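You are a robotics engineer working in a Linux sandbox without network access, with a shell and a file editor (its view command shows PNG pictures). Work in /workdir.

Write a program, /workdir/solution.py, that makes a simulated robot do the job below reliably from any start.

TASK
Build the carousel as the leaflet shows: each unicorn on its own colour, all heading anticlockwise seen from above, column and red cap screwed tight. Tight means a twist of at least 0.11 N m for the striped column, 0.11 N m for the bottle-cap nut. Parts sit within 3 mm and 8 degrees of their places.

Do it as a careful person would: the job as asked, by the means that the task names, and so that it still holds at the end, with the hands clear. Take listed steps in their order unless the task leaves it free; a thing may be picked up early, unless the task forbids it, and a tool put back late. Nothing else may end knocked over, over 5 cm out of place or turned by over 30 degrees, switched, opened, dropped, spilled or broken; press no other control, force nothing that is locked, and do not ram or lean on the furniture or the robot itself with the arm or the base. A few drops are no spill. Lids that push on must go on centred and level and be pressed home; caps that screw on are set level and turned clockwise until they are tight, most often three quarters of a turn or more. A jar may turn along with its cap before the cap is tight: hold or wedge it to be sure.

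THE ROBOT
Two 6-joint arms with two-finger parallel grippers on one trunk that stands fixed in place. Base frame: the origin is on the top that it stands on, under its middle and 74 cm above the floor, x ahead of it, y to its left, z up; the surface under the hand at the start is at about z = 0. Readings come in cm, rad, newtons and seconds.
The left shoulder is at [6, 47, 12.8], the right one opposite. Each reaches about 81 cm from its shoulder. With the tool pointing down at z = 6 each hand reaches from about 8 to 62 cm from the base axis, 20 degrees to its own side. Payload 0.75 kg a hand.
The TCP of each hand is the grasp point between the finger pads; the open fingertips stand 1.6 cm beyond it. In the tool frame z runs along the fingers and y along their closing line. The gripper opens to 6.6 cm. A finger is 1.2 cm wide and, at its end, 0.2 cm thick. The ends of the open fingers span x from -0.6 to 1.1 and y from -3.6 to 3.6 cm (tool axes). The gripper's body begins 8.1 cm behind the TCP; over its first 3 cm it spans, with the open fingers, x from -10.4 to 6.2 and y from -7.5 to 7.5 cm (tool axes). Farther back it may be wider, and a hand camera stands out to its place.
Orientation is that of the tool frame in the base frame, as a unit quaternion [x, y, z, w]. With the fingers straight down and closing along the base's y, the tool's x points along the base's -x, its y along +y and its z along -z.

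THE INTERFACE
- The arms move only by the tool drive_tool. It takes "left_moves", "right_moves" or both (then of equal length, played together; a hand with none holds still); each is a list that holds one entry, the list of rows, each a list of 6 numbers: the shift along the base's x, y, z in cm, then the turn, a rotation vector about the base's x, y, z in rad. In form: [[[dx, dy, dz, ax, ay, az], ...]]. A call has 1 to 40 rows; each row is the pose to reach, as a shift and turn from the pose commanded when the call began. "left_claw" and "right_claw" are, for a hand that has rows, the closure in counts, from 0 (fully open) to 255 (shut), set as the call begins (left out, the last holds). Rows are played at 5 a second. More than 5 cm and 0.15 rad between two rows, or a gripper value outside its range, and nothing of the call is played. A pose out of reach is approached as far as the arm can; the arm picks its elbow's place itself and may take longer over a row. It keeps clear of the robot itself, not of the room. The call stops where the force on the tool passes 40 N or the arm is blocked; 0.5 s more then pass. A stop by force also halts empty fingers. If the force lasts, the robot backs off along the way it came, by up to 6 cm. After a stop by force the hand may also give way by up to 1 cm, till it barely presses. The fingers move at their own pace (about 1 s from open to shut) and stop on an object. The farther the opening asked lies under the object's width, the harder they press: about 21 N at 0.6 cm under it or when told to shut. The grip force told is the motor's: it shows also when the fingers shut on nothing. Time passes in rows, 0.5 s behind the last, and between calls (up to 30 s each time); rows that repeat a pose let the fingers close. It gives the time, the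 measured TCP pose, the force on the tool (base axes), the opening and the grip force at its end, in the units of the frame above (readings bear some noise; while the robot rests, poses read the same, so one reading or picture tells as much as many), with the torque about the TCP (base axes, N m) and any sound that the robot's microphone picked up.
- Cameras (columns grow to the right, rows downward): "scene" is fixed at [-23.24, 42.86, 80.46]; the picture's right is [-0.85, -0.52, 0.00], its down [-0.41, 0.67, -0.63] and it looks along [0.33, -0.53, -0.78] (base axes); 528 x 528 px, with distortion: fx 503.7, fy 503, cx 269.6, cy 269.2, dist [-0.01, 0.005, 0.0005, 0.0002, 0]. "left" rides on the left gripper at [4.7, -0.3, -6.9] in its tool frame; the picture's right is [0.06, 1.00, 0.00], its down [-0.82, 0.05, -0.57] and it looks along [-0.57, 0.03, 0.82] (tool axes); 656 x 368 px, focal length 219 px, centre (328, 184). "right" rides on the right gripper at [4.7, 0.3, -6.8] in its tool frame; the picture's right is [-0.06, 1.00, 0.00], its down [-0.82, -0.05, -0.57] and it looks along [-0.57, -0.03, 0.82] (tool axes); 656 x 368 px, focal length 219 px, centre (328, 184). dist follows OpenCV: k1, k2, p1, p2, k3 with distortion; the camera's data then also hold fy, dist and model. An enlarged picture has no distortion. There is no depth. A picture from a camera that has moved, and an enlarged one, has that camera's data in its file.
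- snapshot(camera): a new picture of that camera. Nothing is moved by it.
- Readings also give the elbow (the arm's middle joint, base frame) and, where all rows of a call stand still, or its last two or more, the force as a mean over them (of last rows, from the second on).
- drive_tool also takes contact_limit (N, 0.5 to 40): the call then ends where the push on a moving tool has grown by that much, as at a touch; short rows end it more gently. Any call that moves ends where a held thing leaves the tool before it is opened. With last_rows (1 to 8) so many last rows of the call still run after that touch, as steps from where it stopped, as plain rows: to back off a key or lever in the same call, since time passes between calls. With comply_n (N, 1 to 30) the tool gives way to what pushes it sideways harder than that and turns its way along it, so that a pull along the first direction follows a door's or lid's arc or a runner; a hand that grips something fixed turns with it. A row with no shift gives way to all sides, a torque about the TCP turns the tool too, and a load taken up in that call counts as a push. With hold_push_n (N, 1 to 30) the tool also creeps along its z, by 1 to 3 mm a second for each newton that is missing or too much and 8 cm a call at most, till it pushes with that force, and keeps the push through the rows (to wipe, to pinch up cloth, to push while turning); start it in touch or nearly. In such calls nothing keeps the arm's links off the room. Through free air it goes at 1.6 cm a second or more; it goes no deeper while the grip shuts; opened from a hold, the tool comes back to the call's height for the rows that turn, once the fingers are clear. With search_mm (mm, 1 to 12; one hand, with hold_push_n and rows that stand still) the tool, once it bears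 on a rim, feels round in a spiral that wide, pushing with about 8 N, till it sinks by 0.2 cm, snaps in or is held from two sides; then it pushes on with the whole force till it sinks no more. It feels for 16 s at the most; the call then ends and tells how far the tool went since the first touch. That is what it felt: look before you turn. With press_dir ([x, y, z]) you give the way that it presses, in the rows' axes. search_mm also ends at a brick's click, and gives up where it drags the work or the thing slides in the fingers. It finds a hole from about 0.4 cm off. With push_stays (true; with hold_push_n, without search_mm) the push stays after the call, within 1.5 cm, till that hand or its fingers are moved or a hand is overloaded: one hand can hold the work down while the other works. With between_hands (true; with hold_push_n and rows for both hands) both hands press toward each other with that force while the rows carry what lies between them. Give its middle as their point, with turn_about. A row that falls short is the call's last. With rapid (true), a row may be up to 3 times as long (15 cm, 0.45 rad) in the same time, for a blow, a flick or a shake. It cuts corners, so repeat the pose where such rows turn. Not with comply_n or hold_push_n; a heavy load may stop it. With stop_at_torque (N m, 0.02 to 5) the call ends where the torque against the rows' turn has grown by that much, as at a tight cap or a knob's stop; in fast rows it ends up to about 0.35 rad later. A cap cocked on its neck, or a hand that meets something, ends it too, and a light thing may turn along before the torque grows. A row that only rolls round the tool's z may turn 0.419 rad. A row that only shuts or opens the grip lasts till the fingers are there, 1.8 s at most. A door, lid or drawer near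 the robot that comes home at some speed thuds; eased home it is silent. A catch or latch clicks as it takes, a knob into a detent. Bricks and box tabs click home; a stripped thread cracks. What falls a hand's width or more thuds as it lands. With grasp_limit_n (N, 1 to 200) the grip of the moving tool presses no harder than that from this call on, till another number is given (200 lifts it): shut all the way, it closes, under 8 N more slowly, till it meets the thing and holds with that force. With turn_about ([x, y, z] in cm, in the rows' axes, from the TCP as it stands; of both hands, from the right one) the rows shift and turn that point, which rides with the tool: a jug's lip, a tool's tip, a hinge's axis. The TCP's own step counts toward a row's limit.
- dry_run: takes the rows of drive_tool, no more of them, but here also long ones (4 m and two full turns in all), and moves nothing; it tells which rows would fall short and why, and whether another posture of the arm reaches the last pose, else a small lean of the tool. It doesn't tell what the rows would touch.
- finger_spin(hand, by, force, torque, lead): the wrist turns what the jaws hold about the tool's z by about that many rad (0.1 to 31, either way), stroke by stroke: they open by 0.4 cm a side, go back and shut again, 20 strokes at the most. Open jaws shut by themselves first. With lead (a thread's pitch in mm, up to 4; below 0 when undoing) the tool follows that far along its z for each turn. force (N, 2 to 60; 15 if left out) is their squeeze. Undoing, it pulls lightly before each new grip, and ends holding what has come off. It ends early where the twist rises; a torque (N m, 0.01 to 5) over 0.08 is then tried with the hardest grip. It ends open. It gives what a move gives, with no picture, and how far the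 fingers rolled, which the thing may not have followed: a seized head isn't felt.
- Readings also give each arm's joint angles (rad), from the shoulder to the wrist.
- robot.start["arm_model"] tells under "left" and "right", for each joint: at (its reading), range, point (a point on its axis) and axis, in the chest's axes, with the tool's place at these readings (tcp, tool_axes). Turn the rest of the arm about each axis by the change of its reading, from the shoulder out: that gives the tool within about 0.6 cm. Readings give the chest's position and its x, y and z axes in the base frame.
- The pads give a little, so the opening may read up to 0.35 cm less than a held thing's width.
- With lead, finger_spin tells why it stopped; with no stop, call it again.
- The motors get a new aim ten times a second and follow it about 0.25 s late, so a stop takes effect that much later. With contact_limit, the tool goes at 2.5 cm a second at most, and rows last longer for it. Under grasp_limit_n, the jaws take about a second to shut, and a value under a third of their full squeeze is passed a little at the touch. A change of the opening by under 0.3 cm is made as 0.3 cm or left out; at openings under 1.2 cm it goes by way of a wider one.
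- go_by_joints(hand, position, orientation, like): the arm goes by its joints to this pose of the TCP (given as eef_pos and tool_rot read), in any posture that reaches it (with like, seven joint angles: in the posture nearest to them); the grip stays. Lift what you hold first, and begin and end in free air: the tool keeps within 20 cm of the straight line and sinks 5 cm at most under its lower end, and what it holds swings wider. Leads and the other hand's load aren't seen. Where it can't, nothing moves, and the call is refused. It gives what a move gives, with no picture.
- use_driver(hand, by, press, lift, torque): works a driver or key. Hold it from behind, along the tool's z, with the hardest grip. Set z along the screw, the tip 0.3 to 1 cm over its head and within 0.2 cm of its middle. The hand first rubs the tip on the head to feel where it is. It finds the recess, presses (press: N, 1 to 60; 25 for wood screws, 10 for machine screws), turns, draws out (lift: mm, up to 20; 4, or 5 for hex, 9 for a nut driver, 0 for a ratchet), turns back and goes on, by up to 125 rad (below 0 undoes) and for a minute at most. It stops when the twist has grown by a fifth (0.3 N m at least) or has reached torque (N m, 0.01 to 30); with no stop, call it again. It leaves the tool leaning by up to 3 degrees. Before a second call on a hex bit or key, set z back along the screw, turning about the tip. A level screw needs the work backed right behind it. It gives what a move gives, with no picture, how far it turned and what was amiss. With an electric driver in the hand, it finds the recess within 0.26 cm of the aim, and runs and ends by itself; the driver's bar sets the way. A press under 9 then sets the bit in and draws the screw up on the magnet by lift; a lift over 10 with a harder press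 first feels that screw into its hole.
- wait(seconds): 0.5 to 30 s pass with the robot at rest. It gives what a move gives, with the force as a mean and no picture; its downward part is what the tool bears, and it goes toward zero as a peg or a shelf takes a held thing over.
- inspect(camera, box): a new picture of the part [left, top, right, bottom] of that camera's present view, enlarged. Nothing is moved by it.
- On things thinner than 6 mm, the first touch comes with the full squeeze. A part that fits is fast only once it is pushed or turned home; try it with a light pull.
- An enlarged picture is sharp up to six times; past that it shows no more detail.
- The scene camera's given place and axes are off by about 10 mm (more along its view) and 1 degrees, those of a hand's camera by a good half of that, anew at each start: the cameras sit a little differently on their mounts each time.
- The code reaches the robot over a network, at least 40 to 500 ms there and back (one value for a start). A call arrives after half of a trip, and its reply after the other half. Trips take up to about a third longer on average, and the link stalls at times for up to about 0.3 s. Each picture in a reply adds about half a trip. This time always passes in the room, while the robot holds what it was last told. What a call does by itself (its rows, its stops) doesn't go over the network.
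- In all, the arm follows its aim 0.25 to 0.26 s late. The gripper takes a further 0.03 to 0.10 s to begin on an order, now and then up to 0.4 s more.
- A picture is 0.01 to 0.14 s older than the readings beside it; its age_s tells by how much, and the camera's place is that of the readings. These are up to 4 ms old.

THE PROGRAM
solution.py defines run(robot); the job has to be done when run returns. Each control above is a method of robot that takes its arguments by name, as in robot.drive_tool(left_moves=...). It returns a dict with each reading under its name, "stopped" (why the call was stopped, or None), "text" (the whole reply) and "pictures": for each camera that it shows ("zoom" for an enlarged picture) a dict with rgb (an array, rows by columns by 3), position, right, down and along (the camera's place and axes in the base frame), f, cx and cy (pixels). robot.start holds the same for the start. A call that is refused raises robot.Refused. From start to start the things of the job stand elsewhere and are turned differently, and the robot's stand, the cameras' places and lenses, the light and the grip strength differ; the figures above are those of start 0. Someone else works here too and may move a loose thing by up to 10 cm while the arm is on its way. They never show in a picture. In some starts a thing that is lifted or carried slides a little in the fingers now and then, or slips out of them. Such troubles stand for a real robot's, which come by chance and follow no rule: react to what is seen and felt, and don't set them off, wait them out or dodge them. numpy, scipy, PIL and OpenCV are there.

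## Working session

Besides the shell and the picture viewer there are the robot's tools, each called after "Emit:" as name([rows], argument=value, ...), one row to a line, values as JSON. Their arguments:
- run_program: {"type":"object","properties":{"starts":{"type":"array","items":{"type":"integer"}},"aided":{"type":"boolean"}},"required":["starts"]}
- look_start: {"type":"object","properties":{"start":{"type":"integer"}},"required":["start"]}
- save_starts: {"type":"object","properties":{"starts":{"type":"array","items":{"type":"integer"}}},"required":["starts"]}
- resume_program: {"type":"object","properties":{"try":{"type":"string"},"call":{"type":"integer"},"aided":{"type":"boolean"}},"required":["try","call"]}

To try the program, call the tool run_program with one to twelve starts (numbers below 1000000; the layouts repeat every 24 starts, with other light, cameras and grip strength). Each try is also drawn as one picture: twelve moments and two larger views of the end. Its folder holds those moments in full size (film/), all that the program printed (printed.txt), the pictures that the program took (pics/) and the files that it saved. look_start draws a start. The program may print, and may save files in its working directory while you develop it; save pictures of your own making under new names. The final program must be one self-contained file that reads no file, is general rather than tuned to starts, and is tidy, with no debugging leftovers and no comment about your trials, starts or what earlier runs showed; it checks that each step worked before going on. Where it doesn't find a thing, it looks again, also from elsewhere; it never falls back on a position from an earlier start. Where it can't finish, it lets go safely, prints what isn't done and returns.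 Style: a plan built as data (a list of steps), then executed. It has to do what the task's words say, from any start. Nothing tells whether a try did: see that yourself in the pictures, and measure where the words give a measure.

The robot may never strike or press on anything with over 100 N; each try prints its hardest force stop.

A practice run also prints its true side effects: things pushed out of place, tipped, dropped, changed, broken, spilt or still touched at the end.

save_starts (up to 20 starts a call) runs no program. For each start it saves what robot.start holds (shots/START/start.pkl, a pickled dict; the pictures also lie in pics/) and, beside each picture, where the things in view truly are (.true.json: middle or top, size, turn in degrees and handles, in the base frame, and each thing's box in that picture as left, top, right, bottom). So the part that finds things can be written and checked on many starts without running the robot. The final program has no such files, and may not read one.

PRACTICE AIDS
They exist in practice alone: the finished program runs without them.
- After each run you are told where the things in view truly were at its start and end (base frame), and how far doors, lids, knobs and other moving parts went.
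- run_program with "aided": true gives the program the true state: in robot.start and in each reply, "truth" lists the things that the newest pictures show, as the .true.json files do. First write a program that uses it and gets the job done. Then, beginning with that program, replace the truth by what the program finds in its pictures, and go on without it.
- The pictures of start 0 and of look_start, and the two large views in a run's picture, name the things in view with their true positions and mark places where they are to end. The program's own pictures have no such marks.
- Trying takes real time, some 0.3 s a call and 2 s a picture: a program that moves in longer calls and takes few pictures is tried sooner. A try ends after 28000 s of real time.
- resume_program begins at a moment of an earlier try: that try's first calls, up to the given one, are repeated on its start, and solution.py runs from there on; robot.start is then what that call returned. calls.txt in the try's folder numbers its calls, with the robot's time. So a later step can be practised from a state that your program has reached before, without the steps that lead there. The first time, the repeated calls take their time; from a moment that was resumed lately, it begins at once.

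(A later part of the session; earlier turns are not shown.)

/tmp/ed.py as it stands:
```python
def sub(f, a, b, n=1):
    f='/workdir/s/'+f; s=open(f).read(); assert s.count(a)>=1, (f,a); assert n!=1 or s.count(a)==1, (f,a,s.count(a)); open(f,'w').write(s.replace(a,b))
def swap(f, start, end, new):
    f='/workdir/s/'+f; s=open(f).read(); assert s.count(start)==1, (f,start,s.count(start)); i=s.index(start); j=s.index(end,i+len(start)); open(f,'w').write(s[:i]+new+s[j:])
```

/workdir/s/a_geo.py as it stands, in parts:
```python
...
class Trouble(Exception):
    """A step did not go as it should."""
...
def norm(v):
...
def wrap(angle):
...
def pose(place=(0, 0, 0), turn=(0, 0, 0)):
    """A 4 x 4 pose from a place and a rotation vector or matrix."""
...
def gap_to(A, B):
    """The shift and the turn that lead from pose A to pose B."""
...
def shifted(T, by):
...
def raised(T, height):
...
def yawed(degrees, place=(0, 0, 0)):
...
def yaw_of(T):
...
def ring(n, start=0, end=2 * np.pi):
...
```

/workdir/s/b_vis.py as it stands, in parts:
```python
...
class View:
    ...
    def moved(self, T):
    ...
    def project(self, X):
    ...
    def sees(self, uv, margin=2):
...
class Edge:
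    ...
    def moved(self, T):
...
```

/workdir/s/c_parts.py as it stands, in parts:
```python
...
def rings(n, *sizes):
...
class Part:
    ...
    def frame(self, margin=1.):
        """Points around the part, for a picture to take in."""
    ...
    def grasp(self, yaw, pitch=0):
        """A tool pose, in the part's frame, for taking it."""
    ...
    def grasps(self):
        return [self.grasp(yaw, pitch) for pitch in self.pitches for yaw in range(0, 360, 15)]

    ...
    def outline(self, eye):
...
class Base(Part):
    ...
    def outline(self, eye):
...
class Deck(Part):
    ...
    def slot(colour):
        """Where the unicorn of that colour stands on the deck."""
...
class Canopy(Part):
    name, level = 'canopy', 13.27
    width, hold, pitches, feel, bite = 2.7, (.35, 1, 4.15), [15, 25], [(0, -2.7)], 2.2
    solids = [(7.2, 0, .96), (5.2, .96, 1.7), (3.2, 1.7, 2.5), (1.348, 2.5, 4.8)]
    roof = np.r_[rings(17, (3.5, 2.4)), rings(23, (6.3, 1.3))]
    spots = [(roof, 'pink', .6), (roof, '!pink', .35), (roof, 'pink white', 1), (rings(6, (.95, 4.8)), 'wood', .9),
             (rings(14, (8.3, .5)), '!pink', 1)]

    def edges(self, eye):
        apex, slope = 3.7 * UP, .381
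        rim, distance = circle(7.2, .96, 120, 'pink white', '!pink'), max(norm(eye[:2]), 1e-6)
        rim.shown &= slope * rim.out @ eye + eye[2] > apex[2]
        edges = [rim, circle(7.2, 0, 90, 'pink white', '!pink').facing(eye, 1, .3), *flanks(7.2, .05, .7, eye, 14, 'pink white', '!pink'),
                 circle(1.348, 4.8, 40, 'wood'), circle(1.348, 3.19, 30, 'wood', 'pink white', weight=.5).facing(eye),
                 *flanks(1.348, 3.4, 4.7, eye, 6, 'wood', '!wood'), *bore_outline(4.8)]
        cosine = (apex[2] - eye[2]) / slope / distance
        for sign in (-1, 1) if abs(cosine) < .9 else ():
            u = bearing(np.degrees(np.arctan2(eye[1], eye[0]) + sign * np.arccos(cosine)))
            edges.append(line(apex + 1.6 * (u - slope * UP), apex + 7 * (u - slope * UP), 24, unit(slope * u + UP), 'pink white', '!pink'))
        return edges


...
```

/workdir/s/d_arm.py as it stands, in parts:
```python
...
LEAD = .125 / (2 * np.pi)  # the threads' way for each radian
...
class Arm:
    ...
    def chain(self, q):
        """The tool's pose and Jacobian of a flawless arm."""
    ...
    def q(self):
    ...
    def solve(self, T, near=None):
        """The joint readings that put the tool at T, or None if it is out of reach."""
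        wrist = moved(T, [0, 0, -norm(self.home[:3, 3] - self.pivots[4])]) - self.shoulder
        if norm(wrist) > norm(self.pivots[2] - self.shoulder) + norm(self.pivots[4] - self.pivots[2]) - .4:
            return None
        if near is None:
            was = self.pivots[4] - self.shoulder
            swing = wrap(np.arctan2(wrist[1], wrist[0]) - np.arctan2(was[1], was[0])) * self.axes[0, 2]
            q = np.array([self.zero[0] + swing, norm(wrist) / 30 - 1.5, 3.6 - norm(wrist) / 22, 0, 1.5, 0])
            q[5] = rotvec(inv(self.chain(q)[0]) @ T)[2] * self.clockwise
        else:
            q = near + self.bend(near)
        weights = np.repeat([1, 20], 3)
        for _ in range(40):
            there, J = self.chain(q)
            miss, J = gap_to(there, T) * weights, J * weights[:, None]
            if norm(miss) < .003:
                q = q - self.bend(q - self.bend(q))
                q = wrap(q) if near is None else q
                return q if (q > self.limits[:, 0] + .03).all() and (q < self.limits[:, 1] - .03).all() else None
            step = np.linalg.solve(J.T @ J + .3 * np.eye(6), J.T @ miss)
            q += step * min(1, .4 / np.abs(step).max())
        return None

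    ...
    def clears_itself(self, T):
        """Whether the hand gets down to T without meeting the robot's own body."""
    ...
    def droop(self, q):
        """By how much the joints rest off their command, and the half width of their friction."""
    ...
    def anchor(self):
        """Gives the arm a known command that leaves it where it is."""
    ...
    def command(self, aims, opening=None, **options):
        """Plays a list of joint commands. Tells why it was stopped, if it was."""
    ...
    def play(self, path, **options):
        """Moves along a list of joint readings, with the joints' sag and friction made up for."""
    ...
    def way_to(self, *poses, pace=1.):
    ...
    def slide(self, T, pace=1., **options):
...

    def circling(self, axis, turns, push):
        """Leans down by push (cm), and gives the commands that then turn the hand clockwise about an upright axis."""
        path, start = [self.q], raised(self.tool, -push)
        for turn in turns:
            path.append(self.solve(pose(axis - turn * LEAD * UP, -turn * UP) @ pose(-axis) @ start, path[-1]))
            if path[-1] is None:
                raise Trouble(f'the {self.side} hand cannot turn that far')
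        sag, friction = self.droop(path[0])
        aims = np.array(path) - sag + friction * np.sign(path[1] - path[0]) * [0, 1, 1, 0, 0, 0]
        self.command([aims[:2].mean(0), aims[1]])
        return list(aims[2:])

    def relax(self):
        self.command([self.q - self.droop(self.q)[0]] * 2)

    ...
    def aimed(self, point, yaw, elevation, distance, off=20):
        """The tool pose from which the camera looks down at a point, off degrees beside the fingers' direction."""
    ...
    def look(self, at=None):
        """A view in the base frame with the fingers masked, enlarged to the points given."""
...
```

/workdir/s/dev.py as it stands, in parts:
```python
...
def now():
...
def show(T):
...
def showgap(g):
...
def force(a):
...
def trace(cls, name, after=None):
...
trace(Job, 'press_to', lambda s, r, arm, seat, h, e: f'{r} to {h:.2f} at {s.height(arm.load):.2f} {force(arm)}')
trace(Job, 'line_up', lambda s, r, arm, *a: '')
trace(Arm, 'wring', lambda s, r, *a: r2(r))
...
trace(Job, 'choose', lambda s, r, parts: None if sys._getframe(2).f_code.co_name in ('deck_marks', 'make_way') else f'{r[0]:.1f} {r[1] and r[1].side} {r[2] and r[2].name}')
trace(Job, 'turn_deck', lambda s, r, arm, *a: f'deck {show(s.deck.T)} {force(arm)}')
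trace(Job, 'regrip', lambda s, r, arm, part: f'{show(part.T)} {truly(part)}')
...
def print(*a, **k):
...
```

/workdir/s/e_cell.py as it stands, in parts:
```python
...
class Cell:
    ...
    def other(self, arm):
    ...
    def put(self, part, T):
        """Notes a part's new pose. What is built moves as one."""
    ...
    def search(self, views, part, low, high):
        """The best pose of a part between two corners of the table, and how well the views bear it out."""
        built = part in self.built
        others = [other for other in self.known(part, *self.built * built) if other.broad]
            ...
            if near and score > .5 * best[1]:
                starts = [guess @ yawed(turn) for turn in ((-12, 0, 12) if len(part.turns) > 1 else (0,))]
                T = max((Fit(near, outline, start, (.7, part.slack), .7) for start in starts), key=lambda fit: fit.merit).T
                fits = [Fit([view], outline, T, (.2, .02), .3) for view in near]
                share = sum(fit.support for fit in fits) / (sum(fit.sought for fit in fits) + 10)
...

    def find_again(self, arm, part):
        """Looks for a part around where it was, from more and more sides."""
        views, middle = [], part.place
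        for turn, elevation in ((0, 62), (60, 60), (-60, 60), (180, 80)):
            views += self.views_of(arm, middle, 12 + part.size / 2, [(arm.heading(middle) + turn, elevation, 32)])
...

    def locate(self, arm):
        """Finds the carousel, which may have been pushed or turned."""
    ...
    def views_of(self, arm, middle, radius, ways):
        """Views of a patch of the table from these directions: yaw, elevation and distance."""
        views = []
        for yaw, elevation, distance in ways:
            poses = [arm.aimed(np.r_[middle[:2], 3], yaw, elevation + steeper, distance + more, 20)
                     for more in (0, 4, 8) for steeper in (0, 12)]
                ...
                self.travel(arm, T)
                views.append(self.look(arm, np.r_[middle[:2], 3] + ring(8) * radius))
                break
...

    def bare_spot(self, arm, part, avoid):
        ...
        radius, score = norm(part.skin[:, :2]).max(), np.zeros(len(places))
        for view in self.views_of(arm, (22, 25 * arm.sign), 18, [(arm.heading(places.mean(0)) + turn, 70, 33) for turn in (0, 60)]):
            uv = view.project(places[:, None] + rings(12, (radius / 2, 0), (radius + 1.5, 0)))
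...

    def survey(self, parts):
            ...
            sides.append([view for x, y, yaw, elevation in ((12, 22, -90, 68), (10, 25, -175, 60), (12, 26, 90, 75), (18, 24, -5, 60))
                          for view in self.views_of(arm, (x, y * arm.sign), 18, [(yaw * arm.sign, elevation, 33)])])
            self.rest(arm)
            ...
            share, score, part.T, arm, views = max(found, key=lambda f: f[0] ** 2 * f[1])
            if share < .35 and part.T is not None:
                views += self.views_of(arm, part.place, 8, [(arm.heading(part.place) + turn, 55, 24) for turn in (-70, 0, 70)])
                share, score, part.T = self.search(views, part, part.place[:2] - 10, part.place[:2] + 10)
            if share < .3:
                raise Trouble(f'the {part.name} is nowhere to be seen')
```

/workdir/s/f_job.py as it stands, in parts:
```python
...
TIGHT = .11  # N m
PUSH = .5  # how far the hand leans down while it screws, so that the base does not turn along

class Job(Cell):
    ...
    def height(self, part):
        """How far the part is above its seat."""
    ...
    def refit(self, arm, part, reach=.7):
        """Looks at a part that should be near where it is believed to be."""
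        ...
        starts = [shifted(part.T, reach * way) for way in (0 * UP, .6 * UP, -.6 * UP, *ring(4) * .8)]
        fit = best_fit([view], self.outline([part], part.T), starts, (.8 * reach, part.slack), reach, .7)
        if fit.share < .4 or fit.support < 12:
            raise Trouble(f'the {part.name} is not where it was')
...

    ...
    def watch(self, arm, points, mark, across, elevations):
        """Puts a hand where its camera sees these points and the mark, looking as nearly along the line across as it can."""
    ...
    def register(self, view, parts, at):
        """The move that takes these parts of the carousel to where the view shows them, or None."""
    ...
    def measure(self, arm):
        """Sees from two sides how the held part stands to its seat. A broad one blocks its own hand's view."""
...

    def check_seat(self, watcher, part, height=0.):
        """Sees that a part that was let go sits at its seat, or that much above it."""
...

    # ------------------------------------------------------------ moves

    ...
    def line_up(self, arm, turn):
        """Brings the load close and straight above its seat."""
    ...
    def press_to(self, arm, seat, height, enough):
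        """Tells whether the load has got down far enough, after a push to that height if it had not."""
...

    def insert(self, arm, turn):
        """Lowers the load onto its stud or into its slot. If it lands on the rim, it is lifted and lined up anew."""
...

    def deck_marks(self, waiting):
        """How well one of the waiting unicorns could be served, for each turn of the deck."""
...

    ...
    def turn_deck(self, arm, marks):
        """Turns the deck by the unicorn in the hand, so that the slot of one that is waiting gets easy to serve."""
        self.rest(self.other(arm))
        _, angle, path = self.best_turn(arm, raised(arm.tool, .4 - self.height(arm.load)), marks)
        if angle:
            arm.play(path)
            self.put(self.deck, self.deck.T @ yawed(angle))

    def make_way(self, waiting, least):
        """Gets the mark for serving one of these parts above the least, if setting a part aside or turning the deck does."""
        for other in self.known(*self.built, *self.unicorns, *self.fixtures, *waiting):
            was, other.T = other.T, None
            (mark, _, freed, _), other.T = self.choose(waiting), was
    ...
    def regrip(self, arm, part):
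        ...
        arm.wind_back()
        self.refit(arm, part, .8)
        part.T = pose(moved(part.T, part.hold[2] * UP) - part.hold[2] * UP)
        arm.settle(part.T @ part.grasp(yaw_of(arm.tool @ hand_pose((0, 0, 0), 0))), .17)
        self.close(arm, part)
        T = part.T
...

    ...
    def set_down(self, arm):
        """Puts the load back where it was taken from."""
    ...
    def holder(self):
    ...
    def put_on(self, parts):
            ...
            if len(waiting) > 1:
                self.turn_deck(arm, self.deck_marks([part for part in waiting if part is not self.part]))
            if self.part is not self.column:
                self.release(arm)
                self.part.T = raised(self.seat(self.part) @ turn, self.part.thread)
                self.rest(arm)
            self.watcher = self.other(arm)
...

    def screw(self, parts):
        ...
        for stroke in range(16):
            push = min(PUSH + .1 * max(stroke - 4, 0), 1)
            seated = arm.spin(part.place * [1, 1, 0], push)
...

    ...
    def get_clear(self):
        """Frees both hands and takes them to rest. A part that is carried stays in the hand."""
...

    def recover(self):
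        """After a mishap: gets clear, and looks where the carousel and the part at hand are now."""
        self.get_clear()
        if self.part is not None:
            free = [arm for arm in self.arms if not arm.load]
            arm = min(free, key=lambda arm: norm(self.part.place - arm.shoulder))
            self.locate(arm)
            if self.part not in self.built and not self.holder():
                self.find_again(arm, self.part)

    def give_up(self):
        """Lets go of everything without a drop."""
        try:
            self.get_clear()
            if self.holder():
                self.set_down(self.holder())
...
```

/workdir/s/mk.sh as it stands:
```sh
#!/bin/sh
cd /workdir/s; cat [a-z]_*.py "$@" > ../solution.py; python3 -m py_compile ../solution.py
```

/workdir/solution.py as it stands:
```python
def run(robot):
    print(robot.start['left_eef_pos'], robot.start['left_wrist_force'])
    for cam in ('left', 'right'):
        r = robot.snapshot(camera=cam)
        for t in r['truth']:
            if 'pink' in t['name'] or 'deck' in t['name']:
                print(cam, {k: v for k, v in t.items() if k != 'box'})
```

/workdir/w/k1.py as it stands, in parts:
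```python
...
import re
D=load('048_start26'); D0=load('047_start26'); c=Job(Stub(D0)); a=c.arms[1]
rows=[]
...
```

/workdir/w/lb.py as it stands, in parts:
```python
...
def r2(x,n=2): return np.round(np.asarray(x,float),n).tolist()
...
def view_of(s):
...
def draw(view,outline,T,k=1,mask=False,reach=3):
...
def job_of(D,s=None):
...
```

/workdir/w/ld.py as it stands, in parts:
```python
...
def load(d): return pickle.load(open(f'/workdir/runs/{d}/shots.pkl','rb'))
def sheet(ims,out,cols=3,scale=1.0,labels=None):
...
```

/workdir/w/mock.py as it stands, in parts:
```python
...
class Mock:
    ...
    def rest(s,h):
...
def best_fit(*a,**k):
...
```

```bash
cd /workdir/s; cat > x_dry.py <<'EOF'
def run(robot):
    c = Job(robot)
    a = c.arms[0]; a.anchor(); c.rest(a)
    p = c.cap
    for place in ((8.3, 33.7, 0), (8.3, 35.2, 0)):
        p.T = pose(place)
        print(place)
        for pitch in (15, 30, 37, 44, 50):
            line = ''
            for yaw in range(0, 360, 10):
                T = p.T @ p.grasp(yaw, pitch); q = a.solve(T)
                line += '.' if q is None else 'u' if a.solve(raised(T, 7), q) is None else 'O' if a.clears_itself(T) else 'x'
                if line[-1] == 'O' and line[-2:-1] != 'O': last = (yaw, q.round(1))
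            print(pitch, line, last if 'O' in line else '')
EOF
./mk.sh x_dry.py
```

```text
(no output)
```

Emit:
run_program(starts=[2])

```text
start 2: the program ran to its end; ended at 29 s after 277 calls; force stops 0; side effects: none; picture: runs/052_start2/film.png
truly, at the start (base frame, cm): carousel base middle [19.3, 0.0, 3.8], turned -85.0 degrees; wooden spacer middle [-1.8, 22.2, 1.1], turned -110.0 degrees; carousel deck middle [3.9, -25.3, 1.6], turned -70.0 degrees; pink carousel unicorn middle [8.5, 25.7, 4.2], turned -90.0 degrees; yellow carousel unicorn middle [2.5, 25.7, 4.2], turned -90.0 degrees; green carousel unicorn middle [14.5, 25.6, 4.2], turned -90.0 degrees; blue carousel unicorn middle [8.5, 16.7, 4.2], turned -90.0 degrees; purple carousel unicorn middle [14.5, 16.6, 4.2], turned -90.0 degrees; striped canopy middle [22.8, -35.4, 2.9], turned 1.0 degrees; striped column middle [22.6, 16.6, 6.8], turned 90.0 degrees; bottle-cap nut middle [8.3, 33.7, 0.7], turned 132.0 degrees; carousel leaflet middle [43.2, 4.4, 13.3], turned -96.0 degrees; rider board middle [13.1, 21.2, 1.1], turned -90.0 degrees; canopy board middle [12.7, -25.3, 0.3], turned -90.0 degrees
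truly, at the end (base frame, cm): carousel base middle [19.3, 0.0, 3.8], turned -85.0 degrees; wooden spacer middle [-1.8, 22.2, 1.1], turned -110.0 degrees; carousel deck middle [3.9, -25.3, 1.6], turned -70.0 degrees; pink carousel unicorn middle [8.5, 25.7, 4.2], turned -90.0 degrees; yellow carousel unicorn middle [2.5, 25.7, 4.2], turned -90.0 degrees; green carousel unicorn middle [14.5, 25.6, 4.2], turned -90.0 degrees; blue carousel unicorn middle [8.5, 16.7, 4.2], turned -90.0 degrees; purple carousel unicorn middle [14.5, 16.6, 4.2], turned -90.0 degrees; striped canopy middle [22.8, -35.4, 2.9], turned 1.0 degrees; striped column middle [22.6, 16.6, 6.8], turned 90.0 degrees; bottle-cap nut middle [8.3, 33.7, 0.7], turned 132.0 degrees; carousel leaflet middle [43.2, 4.4, 13.3], turned -96.0 degrees; rider board middle [13.1, 21.2, 1.1], turned -90.0 degrees; canopy board middle [12.7, -25.3, 0.3], turned -90.0 degrees
(8.3, 33.7, 0)
15 xxxxxxxxO...Oxxxxxxxxxxxxxxxxxxxxxxx (120, array([ 1.3, -0.3,  2.7,  0.1,  1. , -2.9]))
30 xxxxxxxOO...OOxxxxxxxxxxxxx...xxxxxx (120, array([ 1.2, -0. ,  2.5,  0.1,  1.2, -3. ]))
37 xxxxxxxO.....OOxxxxxxxxxxx.....xxxxx (130, array([ 1.1,  0.1,  2.5,  0.2,  1.2, -3. ]))
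44 xxxxxxxO.....OOxxxxxxxxxxx.....xxxxx (130, array([ 1.1,  0.2,  2.4,  0.2,  1.3, -3. ]))
50 xxxxxxxO.....OOxxxxxxxxxxx.....xxxxx (130, array([ 1.1,  0.2,  2.4,  0.2,  1.4, -3. ]))
(8.3, 35.2, 0)
15 xxxxxxxxx...xxxxxxxxxxxxxxxxxxxxxxxx 
30 xxxxxxxxx....xxxxxxxxxxxxx.....xxxxx 
37 xxxxxxxx.....xxxxxxxxxxxxx.....xxxxx 
44 xxxxxxxx.....xxxxxxxxxxxxx......xxxx 
50 xxxxxxx.......xxxxxxxxxxxx......xxxx
```

```bash
cd /workdir/s; mkdir -p old/v047; cp [a-z]_*.py dev.py old/v047/; mv x_dry.py old/x_dry4.py; mv exp13.py old/; rm -f old/v047/x_*; python3 - <<'EOF'
exec(open('/tmp/ed.py').read())
sub('c_parts.py', "(rings(6, (.95, 4.8)), 'wood', .9),\n             (rings(14", "(rings(6, (.95, 4.8)), 'wood ribs', .9),\n             (rings(14")
sub('c_parts.py', "for pitch in self.pitches for yaw in range(0, 360, 15)]", "for pitch in self.pitches for yaw in range(0, 360, 8)]")
sub('d_arm.py', "LEAD = ", "STIFFNESS = 20000  # of the big joints, in N cm for each radian\nLEAD = ")
sub('d_arm.py', """                q = wrap(q) if near is None else q
                return q if (q > self.limits[:, 0] + .03).all() and (q < self.limits[:, 1] - .03).all() else None
""", """                q = wrap(q) if near is None else q
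                within = q.clip(self.limits[:, 0] + .03, self.limits[:, 1] - .03)
                return within if (within == q)[:5].all() and abs(within[5] - q[5]) <= (0 if near is None else .06) else None
""")
swap('d_arm.py', "    def circling(", "    def relax(", '''    def circling(self, axis, turns, push):
        """Leans down with push (N), and gives the commands that then turn the hand clockwise about an upright axis."""
        path, start = [self.q], self.tool
        for turn in turns:
            path.append(self.solve(pose(axis - turn * LEAD * UP, -turn * UP) @ pose(-axis) @ start, path[-1]))
            if path[-1] is None:
                raise Trouble(f'the {self.side} hand cannot turn that far')
        self.trim *= 0
        aims = np.array(path) - self.droop(path[0])[0] - push * self.chain(path[0])[1][2] / STIFFNESS
        self.command(list(np.linspace(self.aim, aims[0], 4)[1:]))
        return list(aims[2:])

''')
sub('f_job.py', "PUSH = .5  # how far the hand leans down while it screws, so that the base does not turn along",
    "PUSH = 15  # N; the hand leans down while it screws, so that the base does not turn along")
sub('f_job.py', "push = min(PUSH + .1 * max(stroke - 4, 0), 1)", "push = PUSH + np.clip(2 * (stroke - 5), 0, 7)")
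sub('f_job.py', """        fit = best_fit([view], self.outline([part], part.T), starts, (.8 * reach, part.slack), reach, .7)
""", """        slack = .8 * reach, part.slack * ([.01, .01, 1] if part.thread and part in self.built else 1)
        fit = best_fit([view], self.outline([part], part.T), starts, slack, reach, .7)
""")
sub('f_job.py', """        self.refit(arm, part, .8)
        part.T = pose(moved(part.T, part.hold[2] * UP) - part.hold[2] * UP)
""", """        part.T = pose(moved(part.T, part.hold[2] * UP) - part.hold[2] * UP)
        self.refit(arm, part, .8)
""")
swap('f_job.py', "    def check_seat(", "    # ------------------------------------------------------------ moves", '''    def fit_seated(self, watcher, part, height):
        """Looks at a part that should sit that much above its seat. Gives the fit, and how far off that place it is."""
        marks = self.marks(part)
        points = [moved(each.T, each.skin[::len(each.skin) // 12]) for each in [part] + marks[:part is self.canopy]]
        self.watch(watcher, np.concatenate(points), marks[0], part.T[:3, 1], (25, 35, 15))
        view = self.look(watcher, np.r_[marks[0].frame(.5), part.frame(.5)])
        move = self.register(view, marks, part.T)
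        if move is None:
            raise Trouble('the carousel is not where it was')
        self.put(self.base, move @ self.base.T)
        seat = part.T = raised(self.seat(part), height) @ yawed(0 if part.flat else yaw_of(inv(self.base.T) @ part.T))
        slack = (.07, .07, .5), (.05, .05, part.slack[2] / 5)
        fit = best_fit([view], self.outline([part], seat), [raised(seat, z) for z in (0, .4, .9, 1.5)], slack, .4, .65)
        return fit, gap_to(seat, fit.T)

    def check_seat(self, watcher, part, height=0.):
        """Sees that a part that was let go sits at its seat, or that much above it. In doubt both hands have a look."""
        fits = []
        for arm in (watcher, self.other(watcher)):
            self.rest(self.other(arm))
            fit, miss = self.fit_seated(arm, part, height)
            if fit.share > .4 and abs(miss[2]) < .22 and norm(miss[3:5]) < .12:
                return
            fits.append(fit)
        fit = max(fits, key=lambda fit: fit.share)
        part.T = fit.T if fit.share > .4 else raised(fit.T, -fit.T[2, 3])
        if fit.share <= .4 or not part.thread:
            self.built.remove(part)
        raise Trouble(f'the {part.name} does not sit in its place')

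''')
sub('f_job.py', "            if self.part not in self.built and not self.holder():\n", "            if self.part not in self.built and not self.holder() and self.part.place[2] < self.deck.level - 1.5:\n")
swap('f_job.py', "    def insert(", "    def deck_marks(", '''    def in_slot(self, arm):
        """Whether the unicorn in the hand is seen to stand in its slot."""
        self.measure(arm)
        return norm(gap_to(self.seat(arm.load), arm.load.T)[:2]) < .45 and self.height(arm.load) < .8

    def insert(self, arm, turn):
        """Lowers the load onto its stud or into its slot. If it lands on the rim, it is lifted and lined up anew."""
        part = arm.load
        entry = self.entry(part)
        for _ in range(5):
            self.line_up(arm, turn)
            seat = self.seat(part) @ turn
            arm.play(arm.way_to(*(seat @ pose((0, y, entry + z)) @ inv(arm.grip) for y, z in part.feel), pace=.24))
            if self.press_to(arm, seat, entry + part.feel[-1][1] - .4, entry - part.bite):
                if self.in_slot(arm) if part.flat else part.thread or self.press_to(arm, seat, -.1, .3) or self.press_to(arm, seat, -.4, .6):
                    return
            arm.slide(raised(seat, entry + 1) @ inv(arm.grip), .5)
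        raise Trouble(f'the {part.name} does not go on')

''')
sub('f_job.py', "raised(arm.tool, .4 - self.height(arm.load))", "raised(arm.tool, -.3 - self.height(arm.load))")
sub('f_job.py', """            self.put(self.deck, self.deck.T @ yawed(angle))
""", """            self.put(self.deck, self.deck.T @ yawed(angle))
            arm.load.T = arm.tool @ arm.grip
            if self.height(arm.load) > .9:
                self.built.remove(arm.load)
                raise Trouble(f'the {arm.load.name} came out of its slot')
""")
sub('e_cell.py', "            if share < .3:\n", "            if share < .2:\n")
sub('e_cell.py', "            if share < .35 and part.T", "            if share < .4 and part.T")
EOF
grep -n "raised(arm.tool, -.3" -B4 -A10 f_job.py; cat ../w/ev.py | head -40
```

```text
304-
305-    def turn_deck(self, arm, marks):
306-        """Turns the deck by the unicorn in the hand, so that the slot of one that is waiting gets easy to serve."""
307-        self.rest(self.other(arm))
308:        _, angle, path = self.best_turn(arm, raised(arm.tool, -.3 - self.height(arm.load)), marks)
309-        if angle:
310-            arm.play(path)
311-            self.put(self.deck, self.deck.T @ yawed(angle))
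312-            arm.load.T = arm.tool @ arm.grip
313-            if self.height(arm.load) > .9:
314-                self.built.remove(arm.load)
315-                raise Trouble(f'the {arm.load.name} came out of its slot')
316-
317-    def make_way(self, waiting, least):
318-        """Gets the mark for serving one of these parts above the least, if setting a part aside or turning the deck does."""
exec(open('/workdir/w/lb.py').read())
# errors of the last estimate of load - seat, against the truth
def tr(s,p):
    t=[x for x in s['truth'] or [] if (TN.get(p.name) or p.colour+' carousel') in x['name']]
    return t[0] if t else None
def runs(pat):
    for d in sorted(glob.glob(f'/workdir/runs/{pat}')):
        yield d[-2:],load(os.path.basename(d))
def stub_arms(c,D,i):
    pass
if __name__=='__main__':
  for k,D in runs(sys.argv[1]):
    S=D['shots']
    for i,s in enumerate(S[:-1]):
        if s['tag']=='measure' and s['held'] and sys.argv[2] in s['held'][0] and s['opening']>6:
            c=job_of(D,s); p=part_of(c,s['held'][0]); t=tr(s,p); col=tr(s,c.column) or tr(s,c.base)
            v=view_of(s); look=unit((p.place-v.T[:3,3])*[1,1,0]); side=np.cross(UP,look)
            at=raised(c.seat(p),c.entry(p)); mv=c.register(v,c.marks(p),at)
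            if mv is None or t is None or col is None: print(k,i,'none'); continue
            v=v.moved(inv(mv)); out=[]
            f=Fit([v],c.outline([p],p.T),p.T,(.35,(.06,.06,.03)),.6)
            mid=moved(f.T,[0,0,t['size'][2]/2])-moved(c.base.T,[0,0,12.7]); true=np.array(t['centre'])-col['centre']
            pri=moved(p.T,[0,0,t['size'][2]/2])-moved(c.base.T,[0,0,12.7])
            e=mid-true; e0=pri-true
            print(k,i,'true',r2(true[:2],1),'prior err depth %.2f side %.2f'%(e0@look,e0@side),'| err depth %.2f side %.2f z %.2f'%(e@look,e@side,e[2]),'sh %.2f'%f.share,'spread',r2(f.spread[:3]),'eye',r2(v.T[2,3]-p.place[2],1),r2(norm((v.T[:3,3]-p.place)[:2]),1))
```

```bash
cd /workdir/s; python3 - <<'EOF'
exec(open('/tmp/ed.py').read())
sub('f_job.py', """            arm.load.T = arm.tool @ arm.grip
            if self.height(arm.load) > .9:
                self.built.remove(arm.load)
                raise Trouble(f'the {arm.load.name} came out of its slot')
""", "")
sub('f_job.py', """                self.turn_deck(arm, self.deck_marks([part for part in waiting if part is not self.part]))
""", """                self.turn_deck(arm, self.deck_marks([part for part in waiting if part is not self.part]))
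                if self.height(self.part) > .9:
                    self.built.pop()
                    raise Trouble(f'the {self.part.name} came out of its slot')
""")
sub('f_job.py', """        part.T = fit.T if fit.share > .4 else raised(fit.T, -fit.T[2, 3])
        if fit.share <= .4 or not part.thread:
""", """        if fit.share > .4:
            part.T = fit.T
        if fit.share <= .4 or not part.thread:
""")
swap('f_job.py', "    def recover(", "    def give_up(", '''    def recover(self):
        """After a mishap: gets clear, and looks where the carousel and the part at hand are now."""
        self.get_clear()
        if self.holder() and self.holder().load is not self.part:
            self.set_down(self.holder())
            self.get_clear()
        if self.part is not None:
            free = [arm for arm in self.arms if not arm.load]
            arm = min(free, key=lambda arm: norm(self.part.place - arm.shoulder))
            self.locate(arm)
            if self.part not in self.built and not self.holder():
                with suppress(Trouble):
                    self.find_again(arm, self.part)

''')
sub('dev.py', "trace(Job, 'line_up'", "trace(Job, 'in_slot', lambda s, r, arm: f'{r}')\ntrace(Job, 'fit_seated', lambda s, r, arm, part, h: f'{r[0].share:.2f} {showgap(r[1])}')\ntrace(Job, 'line_up'")
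sub('dev.py', "f'deck {show(s.deck.T)} {force(arm)}')", "f'deck {show(s.deck.T)} h {s.height(arm.load):.2f} {force(arm)}')")
EOF
cd ../w; cat > t1.py <<'EOF'
exec(open('/workdir/w/lb.py').read())
# locate with the cap on, from the recorded views
for d in sorted(glob.glob('/workdir/runs/047_*')):
    D=load(os.path.basename(d)); out=[]
    for i,s in enumerate(D['shots']):
        if s['tag']=='views_of' and 'canopy' in s['built'] and len(out)<4:
            c=job_of(D,s); p=c.canopy; m=p.place; v=view_of(s)
            if v.sees(v.project(p.frame(0))).mean()<.5: continue
            sh,sc,T=c.search([v],p,m[:2]-12,m[:2]+12)
            out.append(f"{i}{'c' if 'cap' in s['built'] else ''} {sh:.2f}/{sc:.2f}/"+('-' if T is None else f'{norm(T[:3,3]-m):.1f}'))
    print(d[-2:],*out)
EOF
python3 t1.py
```

```text
24
26 84 0.12/0.19/1.2 89 0.76/0.18/0.0 109c 0.14/0.23/1.5 110c 0.70/0.59/0.5
29
31 115 0.74/0.50/0.0 133c 0.18/0.55/0.8 134c 0.40/0.55/0.6 135c 0.06/0.60/1.5
33 107c 0.18/0.34/0.8 108c 0.31/0.64/0.5 109c 0.05/0.45/1.2 110c 0.11/0.32/2.0
34 117c 0.21/0.55/0.7 118c 0.06/0.64/1.3 119c 0.35/0.53/0.7 120c 0.34/0.47/1.2
36 108c 0.07/0.52/1.4 109c 0.80/0.69/0.3 110c 0.11/0.56/1.3 111c 0.12/0.59/2.7
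38 108c 0.24/0.52/0.5 109c 0.06/0.56/1.6 110c 0.52/0.67/0.9 111c 0.45/0.54/0.8
39 106c 0.15/0.69/0.7 107c 0.10/0.38/8.2 108c 0.48/0.35/0.9 109c 0.81/0.64/0.5
40 108c 0.69/0.52/0.2 109c 0.79/0.66/0.4
42 102c 0.81/0.62/0.2 103c 0.12/0.64/1.2 104c 0.18/0.76/1.1 105c 0.82/0.62/0.2
45 108c 0.12/0.40/1.5 109c 0.80/0.68/0.3
```

```bash
cd /workdir/w; cat > t2.py <<'EOF'
exec(open('/workdir/w/lb.py').read())
ims=[];L=[]
for r,i in (('26',84),('33',107),('34',118),('36',110)):
    D=load('047_start'+r); s=D['shots'][i]; c=job_of(D,s); p=c.canopy; m=p.place; v=view_of(s)
    sh,sc,T=c.search([v],p,m[:2]-12,m[:2]+12); c.put(p,T)
    ims.append(draw(v,c.outline([p],T),T,mask=True)); L.append(f'{r}/{i} {sh:.2f} {r2(T[:3,3]-m,1)}')
sheet(ims,'a.png',2,1.2,L)
EOF
python3 t2.py && echo ok
```

```text
ok
```

View /workdir/w/a.png

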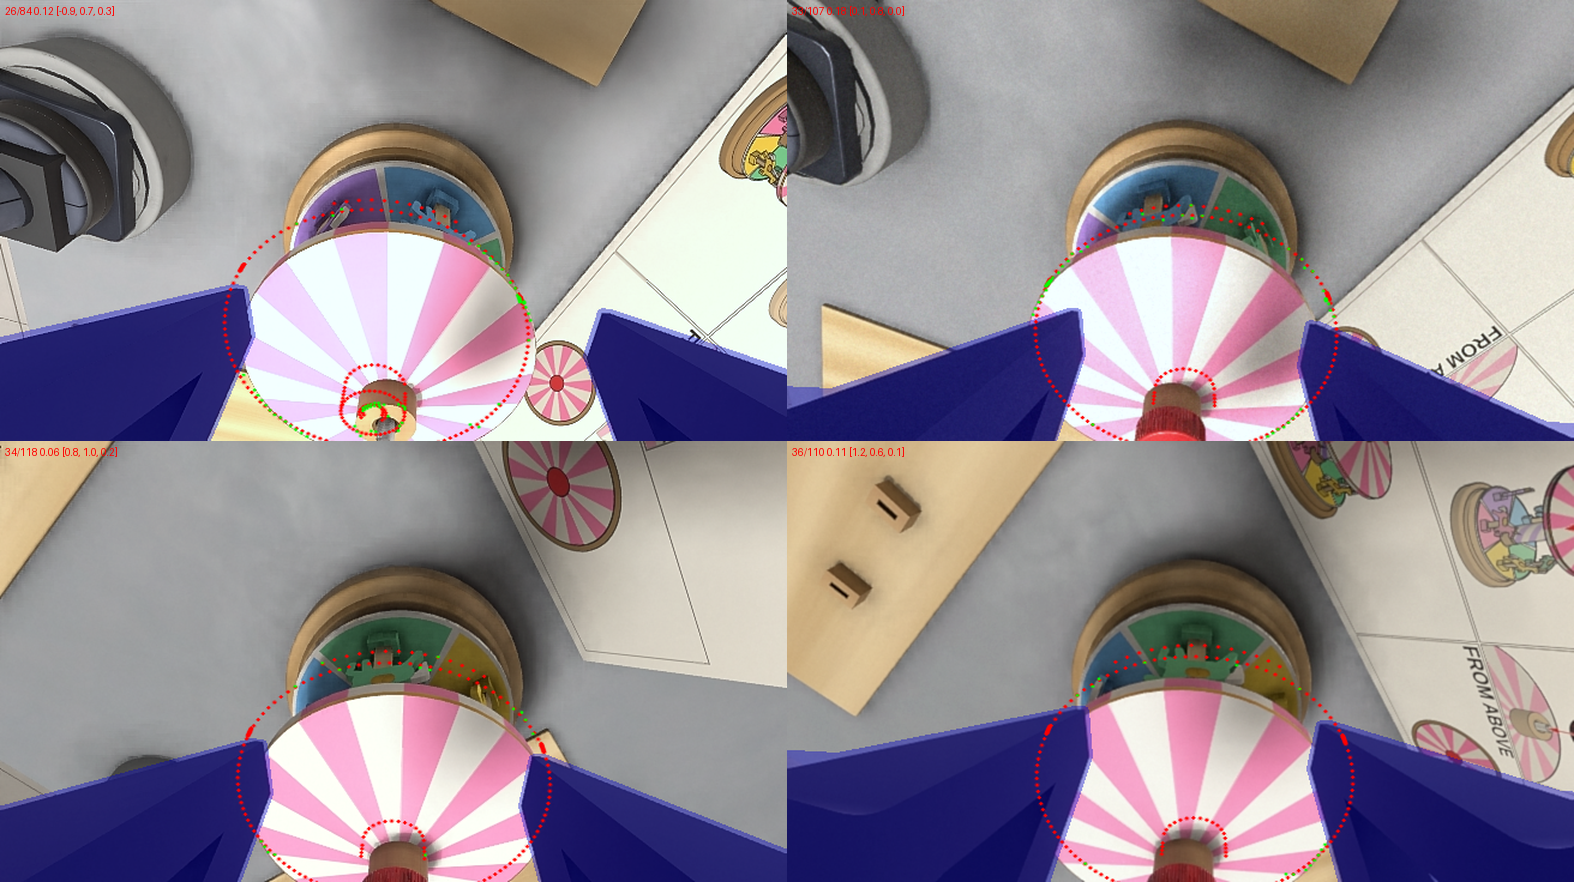

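```bash
cd /workdir/s; python3 - <<'EOF'
exec(open('/tmp/ed.py').read())
sub('e_cell.py', """                starts = [guess @ yawed(turn) for turn in ((-12, 0, 12) if len(part.turns) > 1 else (0,))]
                T = max((Fit(near, outline, start, (.7, part.slack), .7) for start in starts), key=lambda fit: fit.merit).T
""", """                starts = [yawed(turn) for turn in (0, -12, 12)] if len(part.turns) > 1 else map(pose, (0 * UP, *ring(6) * part.size / 16))
                T = best_fit(near, outline, [guess @ start for start in starts], (.7, part.slack), .7, .7).T
""")
sub('e_cell.py', """        views = []
        for yaw, elevation, distance in ways:
            poses = [arm.aimed(np.r_[middle[:2], 3], yaw,""", """        views = []
        for yaw, elevation, distance in ways:
            poses = [arm.aimed(middle, yaw,""")
sub('e_cell.py', "self.look(arm, np.r_[middle[:2], 3] + ring(8) * radius)", "self.look(arm, middle + ring(8) * radius)")
sub('e_cell.py', '"""Views of a patch of the table from these directions', '"""Views of a level patch from these directions')
sub('e_cell.py', "views, middle = [], part.place\n", "views, middle = [], np.r_[part.place[:2], max(3, part.level * (part in self.built))]\n")
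sub('e_cell.py', "(22, 25 * arm.sign), 18,", "(22, 25 * arm.sign, 3), 18,")
sub('e_cell.py', "(x, y * arm.sign), 18,", "(x, y * arm.sign, 3), 18,")
sub('e_cell.py', "self.views_of(arm, part.place, 8,", "self.views_of(arm, part.place + 2.5 * UP, 8,")
EOF
cd ../w; python3 t1.py; cat > t3.py <<'EOF'
exec(open('/workdir/w/lb.py').read())
import time
# the survey, from the recorded views
for d in sorted(glob.glob(f'/workdir/runs/{sys.argv[1]}_*')):
    D=load(os.path.basename(d)); S=[s for s in D['shots'] if s['tag']=='views_of'][:8]; c=job_of(D,S[0]); t=time.time()
    fin=[s for s in D['shots'] if s['tag']=='refit'][0]['parts']
    sides=[[view_of(s) for s in S if s['side']==a.side] for a in c.arms]; out=[]
    for part in c.parts[1:]:
        found=[c.search(views,part,(-8,24*arm.sign-20),(40,24*arm.sign+20)) for arm,views in zip(c.arms,sides)]
        sh,sc,part.T=max(found,key=lambda f:f[0]**2*f[1])
        out.append(f'{part.name[:3]} {sh:.2f}/'+('-' if part.T is None else f'{norm(part.place-fin[part.name][:3,3]):.1f}'))
    print(d[-2:],*out,f'{time.time()-t:.0f}s')
EOF
python3 t3.py 047
```

```text
24
26 84 0.79/0.19/0.2 89 0.76/0.18/0.0 109c 0.65/0.23/0.4 110c 0.70/0.59/0.5
29
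31 115 0.74/0.50/0.0 133c 0.49/0.55/0.2 134c 0.75/0.55/0.5 135c 0.38/0.60/0.3
33 107c 0.72/0.34/0.2 108c 0.73/0.64/0.4 109c 0.37/0.45/0.4 110c 0.36/0.32/0.9
34 117c 0.51/0.55/0.2 118c 0.45/0.64/0.5 119c 0.66/0.53/0.4 120c 0.71/0.47/0.4
36 108c 0.49/0.52/0.5 109c 0.80/0.69/0.3 110c 0.45/0.56/0.5 111c 0.30/0.59/1.1
38 108c 0.72/0.52/0.4 109c 0.31/0.56/0.5 110c 0.70/0.67/0.5 111c 0.70/0.54/0.4
39 106c 0.75/0.69/0.4 107c 0.44/0.58/0.3 108c 0.69/0.35/0.5 109c 0.81/0.64/0.5
40 108c 0.69/0.52/0.2 109c 0.79/0.66/0.4
42 102c 0.81/0.62/0.2 103c 0.39/0.64/0.4 104c 0.88/0.76/0.3 105c 0.82/0.62/0.2
45 108c 0.65/0.40/0.3 109c 0.80/0.68/0.3
24 dec 0.94/0.0 can 0.88/0.0 col 0.68/0.3 pin 0.65/0.0 yel 0.65/0.0 gre 0.61/0.0 blu 0.17/0.4 pur 0.54/0.3 cap 0.83/0.1 spa 0.74/0.0 11s
26 dec 0.95/0.0 can 0.86/0.0 col 0.79/0.0 pin 0.68/0.0 yel 0.72/0.0 gre 0.71/0.0 blu 0.63/0.0 pur 0.67/0.1 cap 0.87/0.0 spa 0.62/0.0 16s
29 dec 0.93/0.0 can 0.80/0.2 col 0.71/0.0 pin 0.68/0.0 yel 0.72/0.0 gre 0.63/0.0 blu 0.61/0.0 pur 0.57/0.0 cap 0.73/0.0 spa 0.61/0.0 16s
31 dec 0.95/0.2 can 0.87/0.1 col 0.67/0.3 pin 0.69/0.0 yel 0.64/0.1 gre 0.68/0.1 blu 0.61/0.1 pur 0.64/0.1 cap 0.51/0.1 spa 0.83/0.0 14s
33 dec 0.96/0.0 can 0.92/0.0 col 0.73/0.4 pin 0.65/0.0 yel 0.69/0.0 gre 0.67/0.0 blu 0.11/0.7 pur 0.65/0.1 cap 0.89/0.0 spa 0.82/0.2 15s
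34 dec 0.93/0.0 can 0.88/0.0 col 0.74/0.4 pin 0.71/0.0 yel 0.74/0.0 gre 0.69/0.0 blu 0.63/0.0 pur 0.58/0.0 cap 0.72/0.0 spa 0.85/0.0 16s
36 dec 0.95/0.0 can 0.89/0.0 col 0.67/0.2 pin 0.69/0.0 yel 0.66/0.0 gre 0.68/0.1 blu 0.61/0.0 pur 0.66/0.2 cap 0.83/0.3 spa 0.76/0.0 14s
38 dec 0.94/0.0 can 0.85/0.0 col 0.74/0.0 pin 0.66/0.0 yel 0.76/0.0 gre 0.66/0.0 blu 0.66/0.0 pur 0.59/0.0 cap 0.89/0.0 spa 0.79/0.0 11s
39 dec 0.95/0.0 can 0.89/0.0 col 0.70/0.0 pin 0.28/11.0 yel 0.67/0.0 gre 0.09/1.3 blu 0.62/0.1 pur 0.66/0.2 cap 0.89/0.0 spa 0.75/0.1 15s
40 dec 0.95/0.0 can 0.90/0.0 col 0.67/0.0 pin 0.62/0.0 yel 0.65/0.0 gre 0.58/0.0 blu 0.14/0.6 pur 0.54/0.1 cap 0.82/0.1 spa 0.84/0.4 13s
42 dec 0.94/0.0 can 0.91/0.0 col 0.70/0.0 pin 0.54/0.0 yel 0.66/0.0 gre 0.60/0.0 blu 0.60/0.0 pur 0.56/0.0 cap 0.88/0.0 spa 0.62/0.0 15s
45 dec 0.94/0.0 can 0.84/0.0 col 0.73/0.0 pin 0.70/0.0 yel 0.72/0.0 gre 0.76/0.0 blu 0.10/1.0 pur 0.71/0.3 cap 0.79/0.1 spa 0.74/0.3 12s
```

```bash
cd /workdir/s; python3 - <<'EOF'
exec(open('/tmp/ed.py').read())
sub('e_cell.py', """                starts = [yawed(turn) for turn in (0, -12, 12)] if len(part.turns) > 1 else map(pose, (0 * UP, *ring(6) * part.size / 16))
                T = best_fit(near, outline, [guess @ start for start in starts], (.7, part.slack), .7, .7).T
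""", """                starts = [guess @ yawed(turn) for turn in ((0, -12, 12) if len(part.turns) > 1 else (0,))]
                starts += [shifted(guess, way) for way in ring(6) * max(part.size / 16, .6)]
                T = best_fit(near, outline, starts, (.7, part.slack), .7, .6).T
""")
EOF
cd ../w; python3 t3.py 047 & python3 t1.py > t1.txt; wait; cat t1.txt
```

```text
24 dec 0.94/0.0 can 0.88/0.0 col 0.68/0.3 pin 0.65/0.0 yel 0.65/0.0 gre 0.61/0.0 blu 0.17/0.4 pur 0.54/0.3 cap 0.83/0.1 spa 0.74/0.0 15s
26 dec 0.95/0.0 can 0.86/0.0 col 0.79/0.0 pin 0.68/0.0 yel 0.72/0.0 gre 0.71/0.0 blu 0.63/0.0 pur 0.67/0.1 cap 0.87/0.0 spa 0.62/0.0 20s
29 dec 0.93/0.0 can 0.80/0.2 col 0.71/0.0 pin 0.68/0.0 yel 0.72/0.0 gre 0.63/0.0 blu 0.61/0.0 pur 0.57/0.0 cap 0.73/0.0 spa 0.61/0.0 19s
31 dec 0.95/0.2 can 0.87/0.1 col 0.67/0.3 pin 0.69/0.0 yel 0.64/0.1 gre 0.68/0.1 blu 0.61/0.1 pur 0.64/0.1 cap 0.83/0.7 spa 0.83/0.0 17s
33 dec 0.96/0.0 can 0.92/0.0 col 0.79/0.0 pin 0.65/0.0 yel 0.69/0.0 gre 0.67/0.0 blu 0.11/0.9 pur 0.65/0.1 cap 0.89/0.0 spa 0.82/0.2 20s
34 dec 0.93/0.0 can 0.88/0.0 col 0.74/0.4 pin 0.71/0.0 yel 0.74/0.0 gre 0.69/0.0 blu 0.63/0.0 pur 0.58/0.0 cap 0.72/0.0 spa 0.85/0.0 19s
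36 dec 0.95/0.0 can 0.89/0.0 col 0.67/0.2 pin 0.69/0.0 yel 0.66/0.0 gre 0.68/0.1 blu 0.61/0.0 pur 0.66/0.2 cap 0.74/0.2 spa 0.76/0.0 19s
38 dec 0.94/0.0 can 0.85/0.0 col 0.74/0.0 pin 0.66/0.0 yel 0.76/0.0 gre 0.66/0.0 blu 0.66/0.0 pur 0.59/0.0 cap 0.89/0.0 spa 0.79/0.0 12s
39 dec 0.95/0.0 can 0.89/0.0 col 0.70/0.0 pin 0.28/11.0 yel 0.67/0.0 gre 0.09/1.3 blu 0.62/0.1 pur 0.66/0.2 cap 0.89/0.0 spa 0.75/0.1 21s
40 dec 0.95/0.0 can 0.90/0.0 col 0.67/0.0 pin 0.62/0.0 yel 0.65/0.0 gre 0.58/0.0 blu 0.14/0.6 pur 0.54/0.1 cap 0.82/0.1 spa 0.84/0.4 20s
42 dec 0.94/0.0 can 0.91/0.0 col 0.70/0.0 pin 0.54/0.0 yel 0.66/0.0 gre 0.60/0.0 blu 0.60/0.0 pur 0.56/0.0 cap 0.88/0.0 spa 0.62/0.0 19s
45 dec 0.94/0.1 can 0.84/0.0 col 0.73/0.0 pin 0.70/0.0 yel 0.72/0.0 gre 0.76/0.0 blu 0.10/1.0 pur 0.71/0.3 cap 0.79/0.1 spa 0.74/0.3 17s
24
26 84 0.79/0.19/0.2 89 0.76/0.18/0.0 109c 0.65/0.23/0.4 110c 0.70/0.59/0.5
29
31 115 0.74/0.50/0.0 133c 0.49/0.55/0.2 134c 0.75/0.55/0.5 135c 0.38/0.60/0.3
33 107c 0.72/0.34/0.2 108c 0.73/0.64/0.4 109c 0.37/0.45/0.4 110c 0.36/0.32/0.9
34 117c 0.51/0.55/0.2 118c 0.45/0.64/0.5 119c 0.66/0.53/0.4 120c 0.71/0.47/0.4
36 108c 0.49/0.52/0.5 109c 0.80/0.69/0.3 110c 0.45/0.56/0.5 111c 0.30/0.59/1.1
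38 108c 0.72/0.52/0.4 109c 0.31/0.56/0.5 110c 0.70/0.67/0.5 111c 0.70/0.54/0.4
39 106c 0.75/0.69/0.4 107c 0.44/0.58/0.3 108c 0.69/0.35/0.5 109c 0.81/0.64/0.5
40 108c 0.69/0.52/0.2 109c 0.79/0.66/0.4
42 102c 0.81/0.62/0.2 103c 0.39/0.64/0.4 104c 0.88/0.76/0.3 105c 0.82/0.62/0.2
45 108c 0.65/0.40/0.3 109c 0.80/0.68/0.3
```

```bash
cd /workdir/s; python3 - <<'EOF'
exec(open('/tmp/ed.py').read())
sub('e_cell.py', "((0, -12, 12) if len(part.turns) > 1 else (0,))]", "((0, -12, 12, 180, 165, 195) if len(part.turns) > 1 else (0,))]")
EOF
cd ../w; python3 t3.py 047 | cut -c1-150 & (python3 mock.py 3 | tail -3); wait; tail -3 mock/3/log.txt
```

```text
7 c4 s0 row out of reach [0.98, 0.76, 0.42, -0.0, 1.98, 0.98] ['rest', 'outer', '_travel2', 'travel', 'play']
767 c364 s15 The carousel is built.
767 c364 s15 wall 59
24 dec 0.94/0.0 can 0.88/0.0 col 0.68/0.3 pin 0.65/0.0 yel 0.65/0.0 gre 0.61/0.0 blu 0.23/0.3 pur 0.54/0.3 cap 0.83/0.1 spa 0.74/0.0 17s
26 dec 0.95/0.0 can 0.86/0.0 col 0.79/0.0 pin 0.68/0.0 yel 0.72/0.0 gre 0.71/0.0 blu 0.63/0.0 pur 0.67/0.1 cap 0.87/0.0 spa 0.62/0.0 23s
29 dec 0.93/0.0 can 0.80/0.2 col 0.71/0.0 pin 0.68/0.0 yel 0.72/0.0 gre 0.63/0.0 blu 0.61/0.0 pur 0.57/0.0 cap 0.73/0.0 spa 0.61/0.0 23s
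31 dec 0.95/0.2 can 0.87/0.1 col 0.67/0.3 pin 0.69/0.0 yel 0.64/0.1 gre 0.68/0.1 blu 0.61/0.1 pur 0.64/0.1 cap 0.83/0.7 spa 0.83/0.0 21s
33 dec 0.96/0.0 can 0.92/0.0 col 0.79/0.0 pin 0.65/0.0 yel 0.69/0.0 gre 0.67/0.0 blu 0.11/0.9 pur 0.65/0.1 cap 0.89/0.0 spa 0.82/0.2 25s
34 dec 0.93/0.0 can 0.88/0.0 col 0.74/0.4 pin 0.71/0.0 yel 0.74/0.0 gre 0.69/0.0 blu 0.63/0.0 pur 0.58/0.0 cap 0.72/0.0 spa 0.85/0.0 24s
36 dec 0.95/0.0 can 0.89/0.0 col 0.67/0.2 pin 0.69/0.0 yel 0.66/0.0 gre 0.68/0.1 blu 0.61/0.0 pur 0.66/0.2 cap 0.74/0.2 spa 0.76/0.0 22s
38 dec 0.94/0.0 can 0.85/0.0 col 0.74/0.0 pin 0.66/0.0 yel 0.76/0.0 gre 0.66/0.0 blu 0.66/0.0 pur 0.59/0.0 cap 0.89/0.0 spa 0.79/0.0 12s
39 dec 0.95/0.0 can 0.89/0.0 col 0.70/0.0 pin 0.28/11.0 yel 0.67/0.0 gre 0.09/1.3 blu 0.62/0.1 pur 0.66/0.2 cap 0.89/0.0 spa 0.75/0.1 24s
40 dec 0.95/0.0 can 0.90/0.0 col 0.67/0.0 pin 0.62/0.0 yel 0.65/0.0 gre 0.58/0.0 blu 0.14/0.6 pur 0.54/0.1 cap 0.82/0.1 spa 0.84/0.4 21s
42 dec 0.94/0.0 can 0.91/0.0 col 0.70/0.0 pin 0.54/0.0 yel 0.66/0.0 gre 0.60/0.0 blu 0.60/0.0 pur 0.56/0.0 cap 0.88/0.0 spa 0.62/0.0 17s
45 dec 0.94/0.1 can 0.84/0.0 col 0.73/0.0 pin 0.70/0.0 yel 0.72/0.0 gre 0.76/0.0 blu 0.10/1.0 pur 0.71/0.3 cap 0.79/0.1 spa 0.74/0.3 16s
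763 c363 == hands clear
767 c364 PRINT The carousel is built.
767 c364 PRINT wall 59
```

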